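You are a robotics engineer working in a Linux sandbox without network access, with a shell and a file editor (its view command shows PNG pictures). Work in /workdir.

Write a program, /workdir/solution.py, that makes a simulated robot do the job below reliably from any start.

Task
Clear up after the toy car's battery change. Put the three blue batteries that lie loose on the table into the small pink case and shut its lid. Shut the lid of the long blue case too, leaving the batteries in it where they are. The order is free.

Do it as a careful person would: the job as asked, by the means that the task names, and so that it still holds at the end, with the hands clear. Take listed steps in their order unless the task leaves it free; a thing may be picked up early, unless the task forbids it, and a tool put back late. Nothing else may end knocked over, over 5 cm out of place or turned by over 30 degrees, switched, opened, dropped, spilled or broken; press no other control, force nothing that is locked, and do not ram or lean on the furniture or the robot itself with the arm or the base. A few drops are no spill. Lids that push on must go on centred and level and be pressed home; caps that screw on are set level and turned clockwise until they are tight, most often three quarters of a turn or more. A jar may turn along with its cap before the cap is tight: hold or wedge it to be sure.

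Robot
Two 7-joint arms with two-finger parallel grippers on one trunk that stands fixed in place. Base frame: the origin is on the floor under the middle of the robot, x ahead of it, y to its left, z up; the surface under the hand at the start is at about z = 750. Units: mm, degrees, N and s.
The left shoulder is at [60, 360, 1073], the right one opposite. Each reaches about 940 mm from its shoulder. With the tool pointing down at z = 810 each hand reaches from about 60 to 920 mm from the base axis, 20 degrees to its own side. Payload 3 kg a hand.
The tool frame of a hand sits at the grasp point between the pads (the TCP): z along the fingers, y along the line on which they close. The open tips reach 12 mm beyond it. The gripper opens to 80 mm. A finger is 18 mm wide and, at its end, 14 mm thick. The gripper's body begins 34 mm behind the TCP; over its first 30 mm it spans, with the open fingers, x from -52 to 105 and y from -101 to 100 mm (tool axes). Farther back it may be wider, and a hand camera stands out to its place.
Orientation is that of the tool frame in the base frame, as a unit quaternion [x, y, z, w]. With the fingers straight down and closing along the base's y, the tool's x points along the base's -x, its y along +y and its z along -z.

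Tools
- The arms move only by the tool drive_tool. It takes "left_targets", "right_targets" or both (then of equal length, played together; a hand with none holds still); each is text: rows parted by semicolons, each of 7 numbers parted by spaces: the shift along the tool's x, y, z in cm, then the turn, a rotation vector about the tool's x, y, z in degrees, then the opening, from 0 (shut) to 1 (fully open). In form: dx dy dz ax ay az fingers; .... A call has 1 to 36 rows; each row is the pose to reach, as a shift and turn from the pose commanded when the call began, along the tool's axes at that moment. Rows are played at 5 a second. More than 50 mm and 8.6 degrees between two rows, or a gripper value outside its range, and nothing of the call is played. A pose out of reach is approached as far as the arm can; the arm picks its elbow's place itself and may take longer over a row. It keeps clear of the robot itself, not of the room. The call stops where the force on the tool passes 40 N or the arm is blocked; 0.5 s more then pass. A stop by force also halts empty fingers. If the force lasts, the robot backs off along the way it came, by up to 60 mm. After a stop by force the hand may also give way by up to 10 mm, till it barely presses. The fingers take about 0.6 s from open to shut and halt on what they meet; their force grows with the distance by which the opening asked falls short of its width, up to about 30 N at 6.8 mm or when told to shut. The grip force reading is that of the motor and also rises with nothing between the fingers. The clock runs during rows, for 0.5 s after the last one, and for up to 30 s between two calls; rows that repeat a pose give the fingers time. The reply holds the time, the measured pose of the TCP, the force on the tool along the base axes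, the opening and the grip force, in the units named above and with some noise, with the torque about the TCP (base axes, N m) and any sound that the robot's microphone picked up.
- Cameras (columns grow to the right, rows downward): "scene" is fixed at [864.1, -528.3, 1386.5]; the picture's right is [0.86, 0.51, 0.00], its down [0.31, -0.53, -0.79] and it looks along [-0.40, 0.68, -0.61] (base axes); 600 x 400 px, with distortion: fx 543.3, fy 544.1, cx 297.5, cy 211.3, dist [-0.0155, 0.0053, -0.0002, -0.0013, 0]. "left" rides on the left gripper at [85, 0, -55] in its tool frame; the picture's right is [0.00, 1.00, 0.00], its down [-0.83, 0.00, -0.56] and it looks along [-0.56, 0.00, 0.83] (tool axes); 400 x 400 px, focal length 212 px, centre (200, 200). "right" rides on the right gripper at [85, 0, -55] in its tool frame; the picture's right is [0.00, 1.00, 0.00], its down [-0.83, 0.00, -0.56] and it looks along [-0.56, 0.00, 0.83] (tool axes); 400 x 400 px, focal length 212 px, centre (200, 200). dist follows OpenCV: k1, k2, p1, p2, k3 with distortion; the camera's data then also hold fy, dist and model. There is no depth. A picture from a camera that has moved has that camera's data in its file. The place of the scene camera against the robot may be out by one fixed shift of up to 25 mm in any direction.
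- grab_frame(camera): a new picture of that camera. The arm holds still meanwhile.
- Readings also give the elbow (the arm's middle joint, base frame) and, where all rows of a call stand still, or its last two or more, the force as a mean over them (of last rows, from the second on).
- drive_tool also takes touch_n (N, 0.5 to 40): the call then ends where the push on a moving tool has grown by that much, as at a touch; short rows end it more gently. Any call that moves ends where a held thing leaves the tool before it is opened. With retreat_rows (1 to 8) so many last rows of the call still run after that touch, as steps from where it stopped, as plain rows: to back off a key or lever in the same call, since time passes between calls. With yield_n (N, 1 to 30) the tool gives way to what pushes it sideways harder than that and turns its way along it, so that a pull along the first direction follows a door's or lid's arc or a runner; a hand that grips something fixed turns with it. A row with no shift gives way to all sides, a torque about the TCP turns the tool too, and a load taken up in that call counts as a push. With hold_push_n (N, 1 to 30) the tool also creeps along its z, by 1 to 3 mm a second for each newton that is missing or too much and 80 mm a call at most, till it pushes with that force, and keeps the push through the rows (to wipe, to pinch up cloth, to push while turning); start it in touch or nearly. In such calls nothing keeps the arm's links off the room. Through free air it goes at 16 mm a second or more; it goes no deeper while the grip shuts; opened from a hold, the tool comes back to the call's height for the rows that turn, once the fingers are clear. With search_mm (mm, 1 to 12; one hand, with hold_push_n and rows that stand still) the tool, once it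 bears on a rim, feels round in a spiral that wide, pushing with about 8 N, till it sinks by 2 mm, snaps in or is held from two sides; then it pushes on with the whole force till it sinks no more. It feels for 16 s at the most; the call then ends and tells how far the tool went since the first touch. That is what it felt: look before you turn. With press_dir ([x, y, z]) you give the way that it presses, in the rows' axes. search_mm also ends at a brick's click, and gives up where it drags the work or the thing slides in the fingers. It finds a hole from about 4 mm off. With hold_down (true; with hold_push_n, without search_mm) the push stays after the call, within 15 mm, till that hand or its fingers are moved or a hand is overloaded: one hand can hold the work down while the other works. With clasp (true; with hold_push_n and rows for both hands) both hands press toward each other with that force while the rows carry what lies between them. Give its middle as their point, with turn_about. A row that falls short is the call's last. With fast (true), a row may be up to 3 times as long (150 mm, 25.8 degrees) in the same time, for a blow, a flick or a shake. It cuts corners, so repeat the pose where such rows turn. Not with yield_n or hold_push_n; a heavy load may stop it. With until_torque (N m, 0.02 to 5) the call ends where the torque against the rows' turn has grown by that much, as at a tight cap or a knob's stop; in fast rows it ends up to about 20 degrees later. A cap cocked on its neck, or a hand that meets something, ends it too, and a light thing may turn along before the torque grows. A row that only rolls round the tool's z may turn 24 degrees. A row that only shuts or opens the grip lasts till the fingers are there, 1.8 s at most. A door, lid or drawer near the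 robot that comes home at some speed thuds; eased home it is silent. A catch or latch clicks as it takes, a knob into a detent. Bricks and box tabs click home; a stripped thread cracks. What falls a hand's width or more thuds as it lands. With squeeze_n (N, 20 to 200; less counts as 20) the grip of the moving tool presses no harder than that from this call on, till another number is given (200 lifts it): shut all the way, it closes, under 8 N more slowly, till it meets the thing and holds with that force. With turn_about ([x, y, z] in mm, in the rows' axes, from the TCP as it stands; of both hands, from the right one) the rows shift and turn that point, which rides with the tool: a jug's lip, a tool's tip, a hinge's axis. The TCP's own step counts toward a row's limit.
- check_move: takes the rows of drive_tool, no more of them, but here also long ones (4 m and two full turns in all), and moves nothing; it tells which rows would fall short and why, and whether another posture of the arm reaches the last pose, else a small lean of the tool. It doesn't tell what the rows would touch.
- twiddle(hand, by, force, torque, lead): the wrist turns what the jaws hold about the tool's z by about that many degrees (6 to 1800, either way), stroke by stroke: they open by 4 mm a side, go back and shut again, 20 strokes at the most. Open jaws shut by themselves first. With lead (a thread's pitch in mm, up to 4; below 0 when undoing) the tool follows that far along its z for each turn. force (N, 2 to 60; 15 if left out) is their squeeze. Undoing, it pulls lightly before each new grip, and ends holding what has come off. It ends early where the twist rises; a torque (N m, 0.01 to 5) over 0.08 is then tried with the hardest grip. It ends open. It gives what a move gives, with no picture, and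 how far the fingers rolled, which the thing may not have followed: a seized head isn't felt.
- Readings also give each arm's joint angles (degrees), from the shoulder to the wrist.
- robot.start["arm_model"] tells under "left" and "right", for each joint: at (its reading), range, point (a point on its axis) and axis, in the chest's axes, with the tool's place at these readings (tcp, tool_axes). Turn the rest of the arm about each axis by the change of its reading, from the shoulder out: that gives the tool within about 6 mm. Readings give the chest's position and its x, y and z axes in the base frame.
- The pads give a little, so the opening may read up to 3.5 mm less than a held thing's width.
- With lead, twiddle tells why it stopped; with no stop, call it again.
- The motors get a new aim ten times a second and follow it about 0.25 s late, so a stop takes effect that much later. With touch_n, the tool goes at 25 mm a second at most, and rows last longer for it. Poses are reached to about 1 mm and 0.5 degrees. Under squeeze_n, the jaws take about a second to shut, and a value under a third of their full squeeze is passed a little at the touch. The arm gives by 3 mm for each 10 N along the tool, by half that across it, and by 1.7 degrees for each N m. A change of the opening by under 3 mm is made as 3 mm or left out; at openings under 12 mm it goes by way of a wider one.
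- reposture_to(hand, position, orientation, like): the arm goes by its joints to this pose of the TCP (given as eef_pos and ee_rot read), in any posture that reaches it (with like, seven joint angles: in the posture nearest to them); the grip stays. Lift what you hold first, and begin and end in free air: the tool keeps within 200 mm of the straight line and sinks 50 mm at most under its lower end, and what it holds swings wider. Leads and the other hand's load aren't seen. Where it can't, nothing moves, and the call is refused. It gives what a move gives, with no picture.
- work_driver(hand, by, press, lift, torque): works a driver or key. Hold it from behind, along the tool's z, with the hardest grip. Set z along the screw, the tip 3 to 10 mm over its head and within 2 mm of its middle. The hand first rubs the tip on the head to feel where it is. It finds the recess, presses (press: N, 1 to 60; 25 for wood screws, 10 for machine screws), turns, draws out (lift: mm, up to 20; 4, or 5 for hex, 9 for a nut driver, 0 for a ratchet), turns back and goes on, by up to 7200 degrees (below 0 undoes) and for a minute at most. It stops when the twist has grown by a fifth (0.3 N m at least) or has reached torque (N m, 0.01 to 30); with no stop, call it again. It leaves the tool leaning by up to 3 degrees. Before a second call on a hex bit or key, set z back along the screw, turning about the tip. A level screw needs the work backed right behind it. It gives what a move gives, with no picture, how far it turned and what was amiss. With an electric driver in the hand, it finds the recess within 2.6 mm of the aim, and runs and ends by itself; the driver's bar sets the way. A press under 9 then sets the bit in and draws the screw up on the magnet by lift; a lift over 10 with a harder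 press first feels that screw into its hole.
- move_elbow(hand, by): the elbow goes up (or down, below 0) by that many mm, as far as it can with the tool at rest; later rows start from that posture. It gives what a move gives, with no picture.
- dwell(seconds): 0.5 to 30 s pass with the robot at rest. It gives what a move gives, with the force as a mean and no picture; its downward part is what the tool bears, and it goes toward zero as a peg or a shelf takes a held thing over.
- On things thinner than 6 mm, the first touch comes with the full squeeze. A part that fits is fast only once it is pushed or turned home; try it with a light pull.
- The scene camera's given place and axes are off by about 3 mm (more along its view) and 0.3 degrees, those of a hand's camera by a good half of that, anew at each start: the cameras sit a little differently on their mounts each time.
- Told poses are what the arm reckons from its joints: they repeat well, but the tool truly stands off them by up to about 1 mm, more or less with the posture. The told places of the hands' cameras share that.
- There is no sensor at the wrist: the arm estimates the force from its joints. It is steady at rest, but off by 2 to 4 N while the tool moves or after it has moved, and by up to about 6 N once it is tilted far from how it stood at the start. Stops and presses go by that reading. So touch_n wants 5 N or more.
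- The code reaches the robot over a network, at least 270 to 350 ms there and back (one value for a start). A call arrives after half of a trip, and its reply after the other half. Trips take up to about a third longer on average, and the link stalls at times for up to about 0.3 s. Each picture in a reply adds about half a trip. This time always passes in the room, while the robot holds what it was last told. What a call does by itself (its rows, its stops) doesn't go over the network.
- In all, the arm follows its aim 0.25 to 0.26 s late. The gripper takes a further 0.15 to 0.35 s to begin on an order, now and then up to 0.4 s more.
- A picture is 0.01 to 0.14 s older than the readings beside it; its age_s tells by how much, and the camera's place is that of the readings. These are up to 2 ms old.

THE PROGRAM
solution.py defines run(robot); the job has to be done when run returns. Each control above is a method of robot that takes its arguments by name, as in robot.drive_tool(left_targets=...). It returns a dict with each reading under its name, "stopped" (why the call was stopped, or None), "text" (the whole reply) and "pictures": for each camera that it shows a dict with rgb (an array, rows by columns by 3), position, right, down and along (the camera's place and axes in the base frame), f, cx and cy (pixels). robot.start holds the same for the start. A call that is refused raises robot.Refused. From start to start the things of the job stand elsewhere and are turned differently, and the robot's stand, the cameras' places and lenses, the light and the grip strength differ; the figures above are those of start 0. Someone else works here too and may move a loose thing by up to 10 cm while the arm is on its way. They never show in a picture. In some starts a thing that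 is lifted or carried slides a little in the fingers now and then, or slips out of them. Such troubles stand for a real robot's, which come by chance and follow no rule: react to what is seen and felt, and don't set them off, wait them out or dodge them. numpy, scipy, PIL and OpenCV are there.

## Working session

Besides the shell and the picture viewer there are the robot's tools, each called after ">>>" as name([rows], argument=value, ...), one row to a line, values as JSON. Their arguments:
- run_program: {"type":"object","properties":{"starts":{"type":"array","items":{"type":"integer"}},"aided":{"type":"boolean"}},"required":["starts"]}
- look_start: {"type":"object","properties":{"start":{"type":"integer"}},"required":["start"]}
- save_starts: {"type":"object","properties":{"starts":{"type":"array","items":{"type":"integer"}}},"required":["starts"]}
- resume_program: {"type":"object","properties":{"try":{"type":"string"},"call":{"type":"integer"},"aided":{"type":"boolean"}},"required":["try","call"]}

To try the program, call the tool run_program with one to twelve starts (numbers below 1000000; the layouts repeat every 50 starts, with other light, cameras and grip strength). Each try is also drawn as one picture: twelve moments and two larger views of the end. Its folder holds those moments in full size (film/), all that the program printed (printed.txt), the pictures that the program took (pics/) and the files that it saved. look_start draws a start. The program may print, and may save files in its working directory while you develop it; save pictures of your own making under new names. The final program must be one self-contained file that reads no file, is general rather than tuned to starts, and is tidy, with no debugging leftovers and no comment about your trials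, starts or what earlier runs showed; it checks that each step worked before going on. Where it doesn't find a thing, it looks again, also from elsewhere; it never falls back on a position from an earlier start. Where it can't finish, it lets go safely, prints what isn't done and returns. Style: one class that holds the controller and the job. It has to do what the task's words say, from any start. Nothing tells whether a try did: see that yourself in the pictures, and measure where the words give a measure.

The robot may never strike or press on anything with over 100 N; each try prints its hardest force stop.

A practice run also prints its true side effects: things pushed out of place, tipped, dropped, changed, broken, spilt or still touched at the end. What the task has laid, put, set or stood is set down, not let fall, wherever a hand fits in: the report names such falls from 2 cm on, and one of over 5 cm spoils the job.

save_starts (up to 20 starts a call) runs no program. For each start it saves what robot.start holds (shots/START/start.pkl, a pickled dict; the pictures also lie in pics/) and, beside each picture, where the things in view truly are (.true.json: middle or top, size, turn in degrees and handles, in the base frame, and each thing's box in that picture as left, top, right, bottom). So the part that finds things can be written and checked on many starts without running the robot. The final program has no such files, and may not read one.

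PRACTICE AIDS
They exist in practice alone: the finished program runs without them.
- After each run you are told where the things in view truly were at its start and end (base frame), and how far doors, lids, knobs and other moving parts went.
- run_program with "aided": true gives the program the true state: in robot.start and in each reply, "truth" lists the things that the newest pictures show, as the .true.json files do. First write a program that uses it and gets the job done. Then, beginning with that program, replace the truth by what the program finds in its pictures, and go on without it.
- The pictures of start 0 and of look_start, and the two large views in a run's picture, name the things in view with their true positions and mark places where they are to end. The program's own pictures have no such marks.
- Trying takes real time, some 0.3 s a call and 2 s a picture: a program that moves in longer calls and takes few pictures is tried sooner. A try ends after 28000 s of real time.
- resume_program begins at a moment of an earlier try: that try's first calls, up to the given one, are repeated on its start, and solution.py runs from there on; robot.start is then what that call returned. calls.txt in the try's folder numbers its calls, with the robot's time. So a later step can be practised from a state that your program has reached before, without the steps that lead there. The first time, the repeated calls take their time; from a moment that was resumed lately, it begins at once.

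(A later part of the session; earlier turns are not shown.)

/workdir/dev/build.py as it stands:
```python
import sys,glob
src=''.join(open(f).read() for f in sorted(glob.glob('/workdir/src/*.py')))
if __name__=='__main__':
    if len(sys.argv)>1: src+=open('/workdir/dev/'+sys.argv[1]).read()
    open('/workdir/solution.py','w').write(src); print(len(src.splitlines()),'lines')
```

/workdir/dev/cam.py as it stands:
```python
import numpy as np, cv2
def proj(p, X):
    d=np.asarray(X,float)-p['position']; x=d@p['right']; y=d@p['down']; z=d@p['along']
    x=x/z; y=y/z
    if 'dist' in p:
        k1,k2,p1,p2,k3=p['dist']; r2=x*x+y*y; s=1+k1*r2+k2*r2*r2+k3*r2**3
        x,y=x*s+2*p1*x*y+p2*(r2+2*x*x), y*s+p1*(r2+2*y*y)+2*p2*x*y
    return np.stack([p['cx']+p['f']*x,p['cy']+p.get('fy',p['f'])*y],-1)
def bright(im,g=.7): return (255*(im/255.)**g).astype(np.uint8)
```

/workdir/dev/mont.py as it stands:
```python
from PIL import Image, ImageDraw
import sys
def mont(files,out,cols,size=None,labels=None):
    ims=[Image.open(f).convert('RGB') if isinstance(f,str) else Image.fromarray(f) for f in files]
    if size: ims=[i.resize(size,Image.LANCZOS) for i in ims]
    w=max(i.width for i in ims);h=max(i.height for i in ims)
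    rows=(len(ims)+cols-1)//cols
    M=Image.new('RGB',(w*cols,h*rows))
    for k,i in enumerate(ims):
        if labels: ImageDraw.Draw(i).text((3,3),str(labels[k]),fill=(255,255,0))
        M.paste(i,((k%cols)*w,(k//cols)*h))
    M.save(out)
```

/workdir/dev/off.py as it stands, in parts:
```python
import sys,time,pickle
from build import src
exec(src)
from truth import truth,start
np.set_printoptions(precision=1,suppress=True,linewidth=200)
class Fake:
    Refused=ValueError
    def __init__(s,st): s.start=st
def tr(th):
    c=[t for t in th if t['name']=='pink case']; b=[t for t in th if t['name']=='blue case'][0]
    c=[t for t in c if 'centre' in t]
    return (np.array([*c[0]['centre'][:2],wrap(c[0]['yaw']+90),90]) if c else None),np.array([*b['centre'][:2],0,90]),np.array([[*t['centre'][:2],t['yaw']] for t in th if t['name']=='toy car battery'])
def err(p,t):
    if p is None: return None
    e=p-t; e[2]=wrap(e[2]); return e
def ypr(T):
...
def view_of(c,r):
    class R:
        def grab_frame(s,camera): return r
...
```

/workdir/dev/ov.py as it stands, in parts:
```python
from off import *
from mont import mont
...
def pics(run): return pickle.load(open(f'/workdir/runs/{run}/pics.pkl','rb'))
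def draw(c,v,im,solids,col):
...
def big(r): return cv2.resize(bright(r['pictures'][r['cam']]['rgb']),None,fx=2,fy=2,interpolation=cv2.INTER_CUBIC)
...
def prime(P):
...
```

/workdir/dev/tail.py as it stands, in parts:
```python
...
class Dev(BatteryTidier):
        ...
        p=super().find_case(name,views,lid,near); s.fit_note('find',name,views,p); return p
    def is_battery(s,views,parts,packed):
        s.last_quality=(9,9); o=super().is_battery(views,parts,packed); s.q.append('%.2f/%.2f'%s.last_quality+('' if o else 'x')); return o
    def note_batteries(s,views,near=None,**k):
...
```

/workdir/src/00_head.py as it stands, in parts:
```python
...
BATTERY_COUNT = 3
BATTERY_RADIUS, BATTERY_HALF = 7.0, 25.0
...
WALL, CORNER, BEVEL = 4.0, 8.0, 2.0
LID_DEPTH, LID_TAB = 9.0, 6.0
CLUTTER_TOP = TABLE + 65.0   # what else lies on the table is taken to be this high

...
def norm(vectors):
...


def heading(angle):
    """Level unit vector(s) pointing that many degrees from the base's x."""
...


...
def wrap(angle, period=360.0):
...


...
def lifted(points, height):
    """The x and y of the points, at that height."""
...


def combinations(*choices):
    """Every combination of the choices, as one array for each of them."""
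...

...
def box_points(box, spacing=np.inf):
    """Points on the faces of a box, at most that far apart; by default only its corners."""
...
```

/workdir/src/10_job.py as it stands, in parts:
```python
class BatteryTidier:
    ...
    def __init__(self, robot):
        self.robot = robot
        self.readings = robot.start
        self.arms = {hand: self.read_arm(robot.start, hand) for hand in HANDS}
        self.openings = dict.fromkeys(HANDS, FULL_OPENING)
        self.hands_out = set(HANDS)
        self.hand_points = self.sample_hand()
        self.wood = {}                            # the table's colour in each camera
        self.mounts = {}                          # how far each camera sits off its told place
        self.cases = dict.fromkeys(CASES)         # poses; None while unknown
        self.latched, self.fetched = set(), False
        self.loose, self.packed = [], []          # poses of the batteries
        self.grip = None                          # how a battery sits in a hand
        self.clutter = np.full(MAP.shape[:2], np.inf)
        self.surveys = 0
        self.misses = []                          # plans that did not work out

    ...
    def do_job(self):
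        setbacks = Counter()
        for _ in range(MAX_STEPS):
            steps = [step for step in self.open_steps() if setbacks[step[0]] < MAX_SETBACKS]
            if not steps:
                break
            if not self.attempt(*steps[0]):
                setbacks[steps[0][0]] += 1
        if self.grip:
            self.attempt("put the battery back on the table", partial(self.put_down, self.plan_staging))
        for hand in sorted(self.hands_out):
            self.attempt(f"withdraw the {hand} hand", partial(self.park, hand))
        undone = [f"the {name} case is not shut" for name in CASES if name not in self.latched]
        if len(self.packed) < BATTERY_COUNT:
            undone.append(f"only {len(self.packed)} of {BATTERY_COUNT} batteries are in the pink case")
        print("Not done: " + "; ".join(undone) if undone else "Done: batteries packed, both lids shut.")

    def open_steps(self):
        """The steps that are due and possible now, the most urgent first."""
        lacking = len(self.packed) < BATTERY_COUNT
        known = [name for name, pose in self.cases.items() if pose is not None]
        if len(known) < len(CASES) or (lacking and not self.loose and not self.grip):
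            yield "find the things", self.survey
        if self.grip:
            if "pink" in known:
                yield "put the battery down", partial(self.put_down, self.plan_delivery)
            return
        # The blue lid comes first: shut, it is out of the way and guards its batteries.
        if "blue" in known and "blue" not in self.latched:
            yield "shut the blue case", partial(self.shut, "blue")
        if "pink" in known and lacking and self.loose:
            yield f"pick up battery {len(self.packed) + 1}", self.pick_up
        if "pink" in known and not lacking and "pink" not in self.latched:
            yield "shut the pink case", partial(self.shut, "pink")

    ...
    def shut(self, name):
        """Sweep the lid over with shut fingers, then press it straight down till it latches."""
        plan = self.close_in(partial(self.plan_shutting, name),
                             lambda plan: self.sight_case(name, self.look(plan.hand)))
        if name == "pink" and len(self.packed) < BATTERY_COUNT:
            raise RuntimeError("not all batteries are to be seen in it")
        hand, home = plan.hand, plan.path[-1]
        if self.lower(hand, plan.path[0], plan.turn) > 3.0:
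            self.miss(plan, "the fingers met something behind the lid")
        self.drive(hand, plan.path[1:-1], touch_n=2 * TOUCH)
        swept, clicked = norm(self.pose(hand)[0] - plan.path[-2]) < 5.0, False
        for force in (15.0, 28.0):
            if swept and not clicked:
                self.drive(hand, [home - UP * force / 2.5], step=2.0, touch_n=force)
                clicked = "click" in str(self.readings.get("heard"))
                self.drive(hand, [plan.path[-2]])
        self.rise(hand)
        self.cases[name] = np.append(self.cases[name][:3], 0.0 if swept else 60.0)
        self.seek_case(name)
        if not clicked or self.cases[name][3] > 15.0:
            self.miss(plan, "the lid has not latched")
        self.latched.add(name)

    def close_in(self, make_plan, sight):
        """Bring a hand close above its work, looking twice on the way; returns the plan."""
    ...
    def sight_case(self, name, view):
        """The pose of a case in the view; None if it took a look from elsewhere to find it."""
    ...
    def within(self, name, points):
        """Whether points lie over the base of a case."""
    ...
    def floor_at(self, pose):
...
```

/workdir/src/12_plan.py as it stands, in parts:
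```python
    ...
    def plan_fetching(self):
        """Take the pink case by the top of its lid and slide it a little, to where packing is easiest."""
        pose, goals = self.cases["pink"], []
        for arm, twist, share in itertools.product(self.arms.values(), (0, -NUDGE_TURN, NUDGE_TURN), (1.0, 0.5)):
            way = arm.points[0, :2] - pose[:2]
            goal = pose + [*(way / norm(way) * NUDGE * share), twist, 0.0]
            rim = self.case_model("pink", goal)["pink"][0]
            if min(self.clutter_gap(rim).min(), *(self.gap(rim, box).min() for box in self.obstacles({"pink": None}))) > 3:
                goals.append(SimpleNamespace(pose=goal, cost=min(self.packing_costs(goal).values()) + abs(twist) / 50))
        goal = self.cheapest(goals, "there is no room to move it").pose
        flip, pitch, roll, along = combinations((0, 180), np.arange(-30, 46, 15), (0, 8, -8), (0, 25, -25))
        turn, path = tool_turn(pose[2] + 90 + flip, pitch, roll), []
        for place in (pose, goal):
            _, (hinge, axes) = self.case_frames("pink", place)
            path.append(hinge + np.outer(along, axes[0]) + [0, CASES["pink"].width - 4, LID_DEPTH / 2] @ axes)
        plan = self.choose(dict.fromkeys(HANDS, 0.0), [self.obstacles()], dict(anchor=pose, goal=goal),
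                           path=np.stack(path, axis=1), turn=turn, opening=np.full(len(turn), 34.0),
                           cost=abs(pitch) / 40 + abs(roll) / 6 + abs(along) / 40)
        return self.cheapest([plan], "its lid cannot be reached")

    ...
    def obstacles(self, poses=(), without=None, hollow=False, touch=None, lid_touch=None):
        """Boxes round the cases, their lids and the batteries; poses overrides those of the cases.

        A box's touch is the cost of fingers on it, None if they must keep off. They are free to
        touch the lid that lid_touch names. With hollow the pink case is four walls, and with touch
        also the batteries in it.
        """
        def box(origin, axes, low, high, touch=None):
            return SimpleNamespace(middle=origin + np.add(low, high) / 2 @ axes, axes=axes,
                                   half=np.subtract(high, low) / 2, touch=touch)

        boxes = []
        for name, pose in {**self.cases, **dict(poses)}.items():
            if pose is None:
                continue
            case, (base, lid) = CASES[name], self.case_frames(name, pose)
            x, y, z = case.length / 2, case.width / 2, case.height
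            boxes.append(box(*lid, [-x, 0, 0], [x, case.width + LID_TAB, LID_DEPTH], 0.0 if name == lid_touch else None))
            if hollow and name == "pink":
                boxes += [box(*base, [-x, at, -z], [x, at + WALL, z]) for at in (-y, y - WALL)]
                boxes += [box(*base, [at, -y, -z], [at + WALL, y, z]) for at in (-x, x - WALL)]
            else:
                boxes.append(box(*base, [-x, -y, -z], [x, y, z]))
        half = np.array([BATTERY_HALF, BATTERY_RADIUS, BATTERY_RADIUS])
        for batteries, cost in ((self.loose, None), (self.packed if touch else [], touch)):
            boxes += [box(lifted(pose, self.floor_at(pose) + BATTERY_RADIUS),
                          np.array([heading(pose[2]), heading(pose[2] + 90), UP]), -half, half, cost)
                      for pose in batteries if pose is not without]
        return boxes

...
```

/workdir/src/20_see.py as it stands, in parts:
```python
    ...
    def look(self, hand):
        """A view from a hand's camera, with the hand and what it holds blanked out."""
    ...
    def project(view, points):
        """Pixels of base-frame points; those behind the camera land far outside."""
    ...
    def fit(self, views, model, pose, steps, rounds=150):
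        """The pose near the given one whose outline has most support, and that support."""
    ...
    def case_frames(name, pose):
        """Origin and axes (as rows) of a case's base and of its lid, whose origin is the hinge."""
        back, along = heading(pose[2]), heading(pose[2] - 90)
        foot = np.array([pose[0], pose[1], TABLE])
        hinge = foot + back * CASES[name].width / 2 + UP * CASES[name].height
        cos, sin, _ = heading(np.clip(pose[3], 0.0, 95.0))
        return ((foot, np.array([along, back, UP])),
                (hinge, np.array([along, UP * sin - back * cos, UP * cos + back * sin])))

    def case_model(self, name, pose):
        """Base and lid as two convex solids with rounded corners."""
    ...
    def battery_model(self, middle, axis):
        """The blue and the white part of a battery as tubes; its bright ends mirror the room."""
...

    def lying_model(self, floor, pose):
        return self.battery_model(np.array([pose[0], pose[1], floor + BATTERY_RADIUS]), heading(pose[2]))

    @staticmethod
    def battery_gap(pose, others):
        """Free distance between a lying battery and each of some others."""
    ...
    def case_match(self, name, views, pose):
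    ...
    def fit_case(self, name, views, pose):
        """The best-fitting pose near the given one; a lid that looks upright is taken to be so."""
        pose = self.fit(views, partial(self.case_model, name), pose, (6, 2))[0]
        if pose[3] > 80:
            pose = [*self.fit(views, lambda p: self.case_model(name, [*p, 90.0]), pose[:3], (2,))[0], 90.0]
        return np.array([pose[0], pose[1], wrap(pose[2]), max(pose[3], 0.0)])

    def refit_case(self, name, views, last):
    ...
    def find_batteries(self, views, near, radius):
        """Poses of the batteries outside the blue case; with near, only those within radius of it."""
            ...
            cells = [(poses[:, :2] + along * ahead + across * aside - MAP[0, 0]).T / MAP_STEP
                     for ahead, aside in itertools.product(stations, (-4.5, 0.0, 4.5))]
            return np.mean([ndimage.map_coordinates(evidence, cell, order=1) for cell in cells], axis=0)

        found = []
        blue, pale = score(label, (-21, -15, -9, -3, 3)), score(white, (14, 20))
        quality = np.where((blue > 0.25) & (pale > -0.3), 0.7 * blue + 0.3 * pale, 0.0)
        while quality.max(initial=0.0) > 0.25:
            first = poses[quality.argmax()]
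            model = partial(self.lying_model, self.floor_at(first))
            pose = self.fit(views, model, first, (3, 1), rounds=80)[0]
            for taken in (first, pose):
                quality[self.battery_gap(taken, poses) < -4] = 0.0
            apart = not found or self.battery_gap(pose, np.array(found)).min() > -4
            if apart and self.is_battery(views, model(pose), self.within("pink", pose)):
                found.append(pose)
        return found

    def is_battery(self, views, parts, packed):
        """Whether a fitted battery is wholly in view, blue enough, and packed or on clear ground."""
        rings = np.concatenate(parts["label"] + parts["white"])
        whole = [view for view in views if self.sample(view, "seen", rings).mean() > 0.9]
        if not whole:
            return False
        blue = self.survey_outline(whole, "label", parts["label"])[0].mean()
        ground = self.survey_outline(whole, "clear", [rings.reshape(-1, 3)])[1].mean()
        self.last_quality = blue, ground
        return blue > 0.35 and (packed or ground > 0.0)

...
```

View /workdir/dev/m1.png

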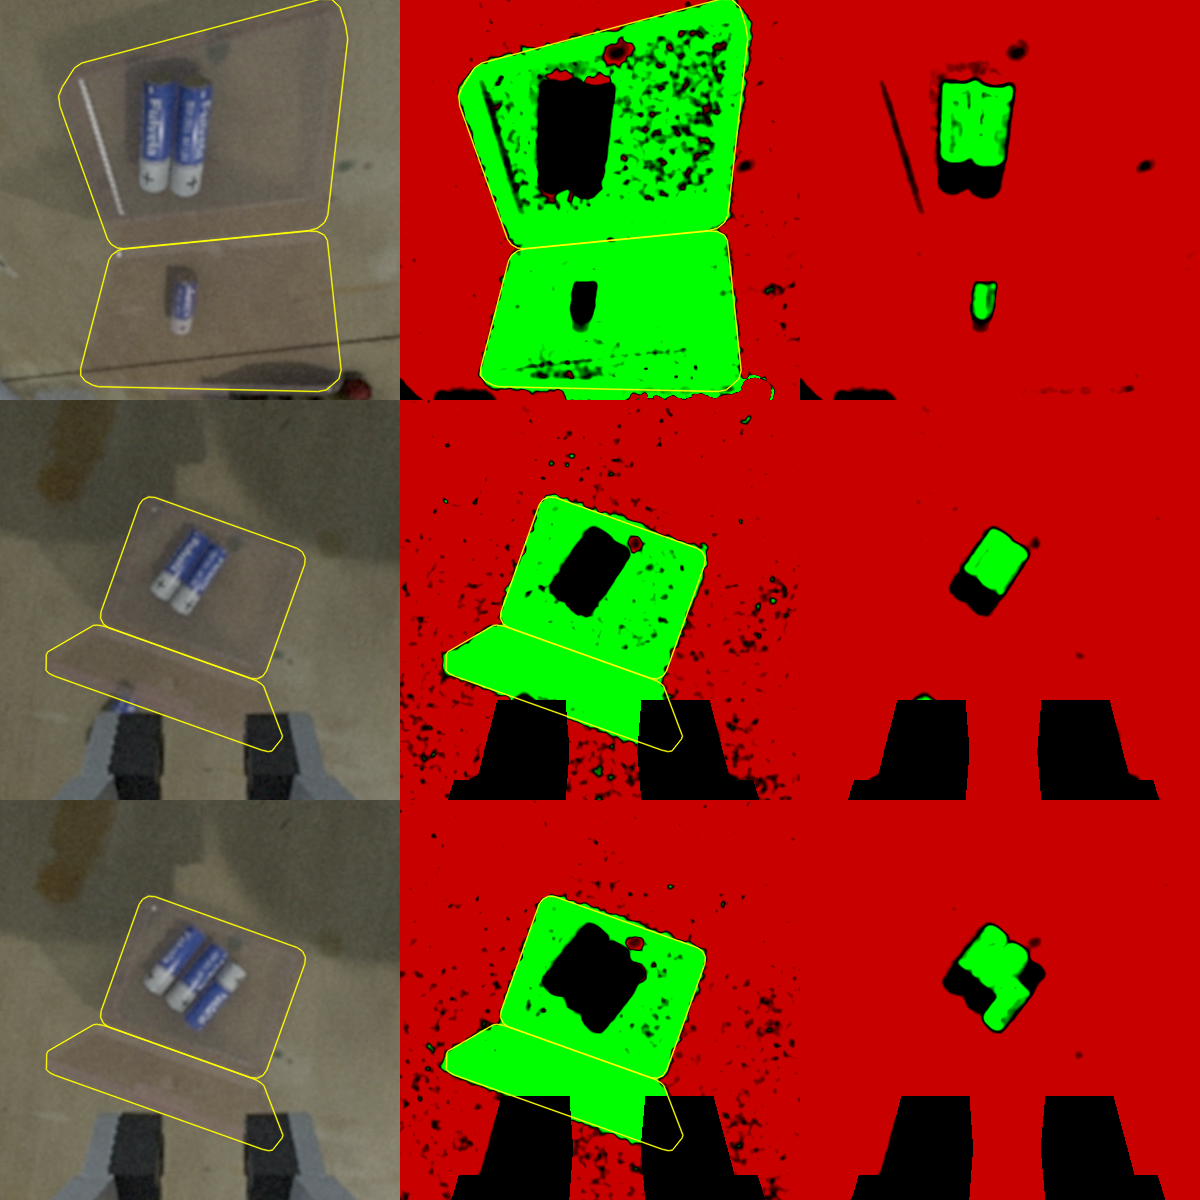

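```bash
cd /workdir/dev; cat > t1.py <<'E'
from ov import *
ims=[]
for run,ks,pose in (('009_start24',(9,10),np.array([815,61,155,90.])),('009_start26',(9,),None)):
  P=pics(run)
  c=prime(P)
  for k in ks:
    r=P[k]; c.grip=None; v=view_of(c,r)
    if pose is None: continue
    im=cv2.resize(big(r),None,fx=2,fy=2,interpolation=cv2.INTER_CUBIC)
    v.f*=2; v.centre=v.centre*2+0.5
    _,(h,ax)=c.case_frames('pink',pose)
    tab=h+box_points(np.array([[-18,88,-12],[18,91,0.]]))@ax
    im2=im.copy()
    draw(c,v,im2,[tab],(255,255,0))
    p=np.clip(c.project(v,tab.mean(0)).astype(int),200,1400)
    ims+=[i[p[1]-200:p[1]+200,p[0]-200:p[0]+200] for i in (im,im2)]
mont(ims,'m1.png',4)
E
python t1.py
```

```text
(no output)
```

View /workdir/dev/m1.png

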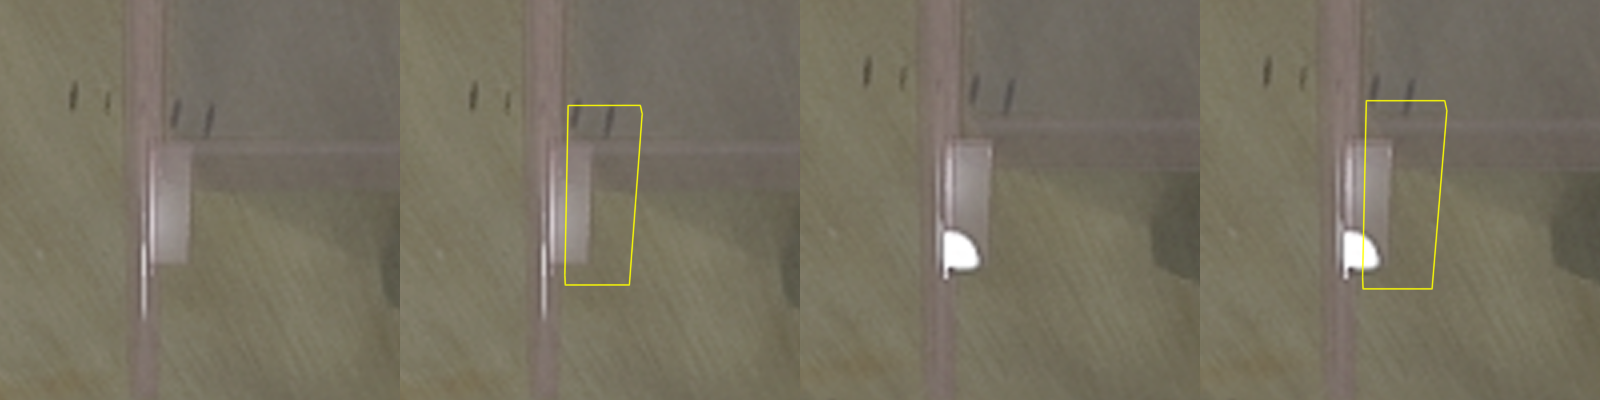

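```bash
cd /workdir/src; python - <<'E'
import re
def sub(f,a,b):
    s=open(f).read(); assert s.count(a)==1,(f,a,s.count(a)); open(f,'w').write(s.replace(a,b))
sub('00_head.py',"LID_DEPTH, LID_TAB = 9.0, 6.0\n","LID_DEPTH, TAB_HALF, TAB_REACH = 9.0, 12.0, 5.0   # the tab is the latch in the middle of the lid's front\n")
sub('12_plan.py',"""            boxes.append(box(*lid, [-x, 0, 0], [x, case.width + LID_TAB, LID_DEPTH], 0.0 if name == lid_touch else None))
""","""            on_lid, front = 0.0 if name == lid_touch else None, case.width + TAB_REACH
            boxes += [box(*lid, [-x, 0, 0], [x, front, LID_DEPTH], on_lid),
                      box(*lid, [-TAB_HALF, case.width, -TAB_REACH], [TAB_HALF, front, 0], on_lid)]
""")
sub('12_plan.py','''"""Take the pink case by the top of its lid and slide it a little, to where packing is easiest."""''',
 '''"""Take the pink case by its lid, beside the tab, and slide it a little to where packing is easiest."""''')
sub('12_plan.py',"(0, 8, -8), (0, 25, -25))","(0, 8, -8), (32.0, -32.0))")
sub('12_plan.py',"""opening=np.full(len(turn), 34.0),
                           cost=abs(pitch) / 40 + abs(roll) / 6 + abs(along) / 40)""","""opening=np.full(len(turn), 50.0),
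                           cost=abs(pitch) / 40 + abs(roll) / 6)""")
sub('20_see.py','''        """The best-fitting pose near the given one; a lid that looks upright is taken to be so."""
        pose = self.fit(views, partial(self.case_model, name), pose, (6, 2))[0]
        if pose[3] > 80:
            pose = [*self.fit(views, lambda p: self.case_model(name, [*p, 90.0]), pose[:3], (2,))[0], 90.0]
        return np.array([pose[0], pose[1], wrap(pose[2]), max(pose[3], 0.0)])
''','''        """The best-fitting pose near the given one; a lid that may well be upright is taken to be so."""
        pose, support = self.fit(views, partial(self.case_model, name), pose, (6, 2))
        if pose[3] > 80:
            place, upright = self.fit(views, lambda p: self.case_model(name, [*p, 90.0]), pose[:3], (2,))
            if upright > 0.985 * support:
                pose = [*place, 90.0]
        return np.array([pose[0], pose[1], wrap(pose[2]), np.clip(pose[3], 0.0, LID_STOP)])
''')
sub('20_see.py',"np.clip(pose[3], 0.0, 95.0))\n        return ((foot","np.clip(pose[3], 0.0, LID_STOP))\n        return ((foot")
sub('00_head.py',"CLUTTER_TOP =","LID_STOP = 95.0\nCLUTTER_TOP =")
sub('20_see.py','''    def lying_model(self, floor, pose):
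        return self.battery_model(np.array([pose[0], pose[1], floor + BATTERY_RADIUS]), heading(pose[2]))
''','''    def lying_model(self, floor, pose, beside=None):
        """The parts of a battery that lies on a floor, joined to those of others beside it."""
        parts = self.battery_model(lifted(pose, floor + BATTERY_RADIUS), heading(pose[2]))
        return {name: solids + (beside[name] if beside else []) for name, solids in parts.items()}
''')
sub('20_see.py','''            first = poses[quality.argmax()]
            model = partial(self.lying_model, self.floor_at(first))
            pose = self.fit(views, model, first, (3, 1), rounds=80)[0]
            for taken in (first, pose):
                quality[self.battery_gap(taken, poses) < -4] = 0.0
            apart = not found or self.battery_gap(pose, np.array(found)).min() > -4
            if apart and self.is_battery(views, model(pose), self.within("pink", pose)):
                found.append(pose)
        return found
''','''            guess = poses[quality.argmax()]
            trial = self.add_battery(views, found, guess)
            for taken in (guess, trial[-1]):
                quality[self.battery_gap(taken, poses) < -4] = 0.0
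            apart = all(self.battery_gap(one, other[None])[0] > -4 for one, other in itertools.combinations(trial, 2))
            if apart and self.is_battery(views, trial[-1]):
                found = trial
        return found

    def add_battery(self, views, found, guess):
        """The poses found and one more; neighbours are fitted in turn, so that they share out their blob."""
        poses = [*found, guess]
        group = np.flatnonzero(self.battery_gap(guess, np.array(poses)) < 3 * BATTERY_RADIUS)[::-1]
        for k in list(group) * min(len(group), 3):
            floor, beside = self.floor_at(poses[k]), None
            for other in group[group != k]:
                beside = self.lying_model(floor, poses[other], beside)
            poses[k] = self.fit(views, partial(self.lying_model, floor, beside=beside), poses[k], (3, 1), rounds=80)[0]
        return poses
''')
sub('20_see.py','''    def is_battery(self, views, parts, packed):
        """Whether a fitted battery is wholly in view, blue enough, and packed or on clear ground."""
''','''    def is_battery(self, views, pose):
        """Whether a fitted battery is wholly in view, blue enough, and packed or on clear ground."""
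        parts = self.lying_model(self.floor_at(pose), pose)
''')
sub('20_see.py','(packed or ground > 0.0)','(self.within("pink", pose) or ground > 0.0)')
sub('../dev/tail.py','''    def is_battery(s,views,parts,packed):
        s.last_quality=(9,9); o=super().is_battery(views,parts,packed)''','''    def is_battery(s,views,pose):
        s.last_quality=(9,9); o=super().is_battery(views,pose)''')
E
cd ../dev; cat > tpack.py <<'E'
from ov import *
import sys
for run in sys.argv[1:]:
  P=pics(run); c=prime(P)
  for k,r in enumerate(P):
    th=r.get('truth') or []
    cs=[t for t in th if t['name']=='pink case' and 'centre' in t]; l=[t for t in th if t['name']=='pink case lid']
    if not cs or not l or l[0]['now']<80 or k<6: continue
    pose=np.array([*cs[0]['centre'][:2],wrap(cs[0]['yaw']+90),l[0]['now']])
    c.cases=dict(r['cases']); c.cases['pink']=pose
    T=[np.array([*t['centre'][:2],t['yaw']]) for t in th if t['name']=='toy car battery' and t['centre'][2]<770 and c.within('pink',np.array(t['centre']))]
    if not T: continue
    c.grip=r['grip']; v=view_of(c,r)
    if np.linalg.norm(v.origin[:2]-pose[:2])>200: continue
    t0=time.time(); p=c.fit_case('pink',[v],pose+[2,2,2,-2]); c.cases['pink']=p
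    F=[f for f in c.find_batteries([v],pose,160) if c.within('pink',f)]
    E=[min((err(f,t) for t in T),key=lambda e:norm(e[:2])) for f in F]
    print(run,k,'case',err(p,pose),'%.2f'%c.case_match('pink',[v],p),'n',len(T),len(F),'' if len(T)==len(F) else 'XXX',*E,'%.1fs'%(time.time()-t0))
E
OMP_NUM_THREADS=1 python tpack.py 009_start8 009_start26
```

```text
009_start8 16 case [-0.3  0.8  0.4  0.4] 0.74 n 1 1  [-0.7 -2.3 -0.2] 0.4s
009_start8 19 case [-0.2  0.8  0.4  0.4] 0.74 n 1 1  [-0.6 -2.1  0.6] 0.4s
009_start8 20 case [-0.1  1.4  0.6 -4.6] 0.75 n 1 1  [-0.7 -1.5  1.3] 0.3s
009_start8 21 case [-0.5  0.3 -0.4  0.4] 0.70 n 2 2  [ 0.5 -2.1  3.7] [-0.2 -1.6  4. ] 0.6s
009_start8 22 case [-0.2  0.  -0.4  0.4] 0.85 n 2 2  [ 0.8 -1.7 -0.4] [-0.  -1.6  0.1] 0.4s
009_start8 25 case [-0.1  0.7 -0.4  0.4] 0.76 n 2 2  [ 1.6 -2.2 -1.8] [ 0.6 -2.1 -0.7] 0.6s
009_start8 26 case [-0.1  0.8 -0.2 -4.6] 0.72 n 2 2  [-0.1 -1.6  0.8] [-0.7 -1.5  1.6] 0.6s
009_start8 27 case [ 0.1  0.9 -0.3  0.4] 0.67 n 3 3  [-1.4 -1.1  3.4] [-1.2 -1.2  1.5] [-0.1  0.2 -0.8] 1.0s
009_start8 28 case [-0.2 -0.2 -0.3  0.4] 0.79 n 3 3  [ 0.1 -1.5  0. ] [-0.   0.1 -2.2] [-1.9 -1.   0.2] 1.0s
009_start8 29 case [-0.1 -0.2 -0.2  0.4] 0.79 n 3 3  [ 0.1 -2.   1.1] [-2.1 -0.4  2.8] [-0.3 -0.5 -0.5] 0.9s
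009_start8 30 case [-0.1 -0.2 -0.4  0.4] 0.79 n 3 3  [-0.7 -1.9 -2. ] [-2.2 -0.5  0.3] [-0.2  0.2 -1.7] 0.9s
009_start8 31 case [ 0.1 -0.4 -0.2  0.4] 0.79 n 3 3  [ 0.1 -2.1 -5.2] [-1.3 -1.  -1.3] [-0.1  0.1 -1.4] 1.0s
009_start8 40 case [ 0.4 -0.3 -0.3  0.4] 0.79 n 3 3  [-0.8 -1.5  2.4] [-2.6  0.   5.2] [ 0.1  0.6 -2.1] 1.0s
009_start8 41 case [ 0.1 -0.  -0.4  0.4] 0.79 n 3 3  [-0.8 -1.1  0.5] [-1.9 -0.3  2.2] [ 0.2  0.1 -0.6] 1.0s
009_start8 42 case [ 0.5 -0.3 -0.1  0.4] 0.79 n 3 3  [-0.1 -1.   0.7] [-1.6 -0.9 -5. ] [-0.1  0.1 -0.4] 0.9s
009_start8 43 case [-0.  -0.5  0.2  0.4] 0.76 n 3 3  [-0.1 -2.5  2.9] [-2.4 -0.   2.7] [-0.9 -0.8 -1.8] 0.9s
009_start8 44 case [ 0.8 -2.5  0.2  0.4] 0.69 n 3 2 XXX [ -6.1 -11.8 113. ] [ -1.4   6.3 -68.9] 0.9s
009_start8 45 case [ 1.  -2.6  0.1  0.4] 0.67 n 3 2 XXX [  -7.1   -2.9 -128.1] [ 8.3 -2.6 40.3] 0.9s
009_start8 46 case [ 1.  -2.4 -0.2  0.4] 0.70 n 3 1 XXX [ 1.1 -0.8  2.9] 0.6s
009_start26 13 case [-1.1 -1.5 -0.2  0. ] 0.74 n 1 1  [-0.3  0.   1.5] 0.3s
009_start26 21 case [-0.8 -1.5  0.   0. ] 0.77 n 1 1  [-0.1 -0.   0.5] 0.3s
009_start26 22 case [-0.9 -1.3  0.1  0. ] 0.80 n 1 1  [-0.1 -0.3 -0.5] 0.3s
009_start26 23 case [-0.8 -2.2 -0.3  0. ] 0.68 n 2 2  [-0.9  0.5  0.6] [-0.3 -0.2  0.7] 0.3s
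009_start26 31 case [-0.8 -1.5  0.   0. ] 0.69 n 2 2  [-1.   0.5 -0.1] [-0.5  0.1 -1.5] 0.3s
009_start26 32 case [-0.7 -1.2  0.2  0. ] 0.70 n 2 2  [-0.6  0.6 -0.6] [-0.  -0.3 -1.3] 0.3s
009_start26 33 case [-0.7 -1.4  0.   0. ] 0.64 n 3 3  [-0.7 -0.2 -0.8] [-0.3 -0.3 -2.2] [ 0.3  0.3 -0.6] 0.6s
009_start26 34 case [ 1.2 -0.5 -0.2  0. ] 0.74 n 3 3  [1.2 0.3 1.5] [ 0.3 -1.1 -0.2] [-0.7 -2.  -0.4] 0.6s
009_start26 35 case [ 0.4 -0.4 -0.4  0. ] 0.76 n 3 3  [ 0.3 -0.4 -0.4] [0.8 0.1 1.6] [-0.6 -1.2 -0.8] 0.6s
```

```bash
cd /workdir/src; cat > ../dev/ed.py <<'E'
def sub(f,a,b):
    f='/workdir/src/'+f
    s=open(f).read(); assert s.count(a)==1,(f,a,s.count(a)); open(f,'w').write(s.replace(a,b))
E
cd ../dev; python - <<'E'
from ed import sub
sub('10_job.py','''        if "pink" in known and not lacking and "pink" not in self.latched:
''','''        # If all were laid in the case and none turns up elsewhere, one that does not show is taken to be in it.
        all_in = not lacking or (self.laid >= BATTERY_COUNT and not self.loose)
        if "pink" in known and all_in and "pink" not in self.latched:
''')
sub('10_job.py','''        self.packed = []
        if self.sight_case("pink", view) is not None:''','''        self.packed, self.laid = [], self.laid + 1
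        if self.sight_case("pink", view) is not None:''')
sub('00_head.py','''        self.grip = None                          # how''','''        self.laid = 0                             # how often one was let go in the pink case
        self.grip = None                          # how''')
sub('10_job.py','''        plan = self.close_in(partial(self.plan_shutting, name),
                             lambda plan: self.sight_case(name, self.look(plan.hand)))
        if name == "pink" and len(self.packed) < BATTERY_COUNT:
            raise RuntimeError("not all batteries are to be seen in it")
''','''        count = min(len(self.packed), BATTERY_COUNT)
        plan = self.close_in(partial(self.plan_shutting, name),
                             lambda plan: self.sight_case(name, self.look(plan.hand)))
        if name == "pink" and len(self.packed) < count:
            raise RuntimeError("a battery is no longer to be seen in it")
''')
sub('10_job.py','''f"only {len(self.packed)} of {BATTERY_COUNT} batteries are in the pink case"''','''f"only {len(self.packed)} of {BATTERY_COUNT} batteries were seen in the pink case"''')
E
python build.py tail.py
```

```text
1209 linesTraceback (most recent call last):
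  File "<stdin>", line 10, in <module>
  File "/workdir/dev/ed.py", line 3, in sub
    s=open(f).read(); assert s.count(a)==1,(f,a,s.count(a)); open(f,'w').write(s.replace(a,b))
                             ^^^^^^^^^^^^^
AssertionError: ('/workdir/src/00_head.py', '        self.grip = None                          # how', 0)
```

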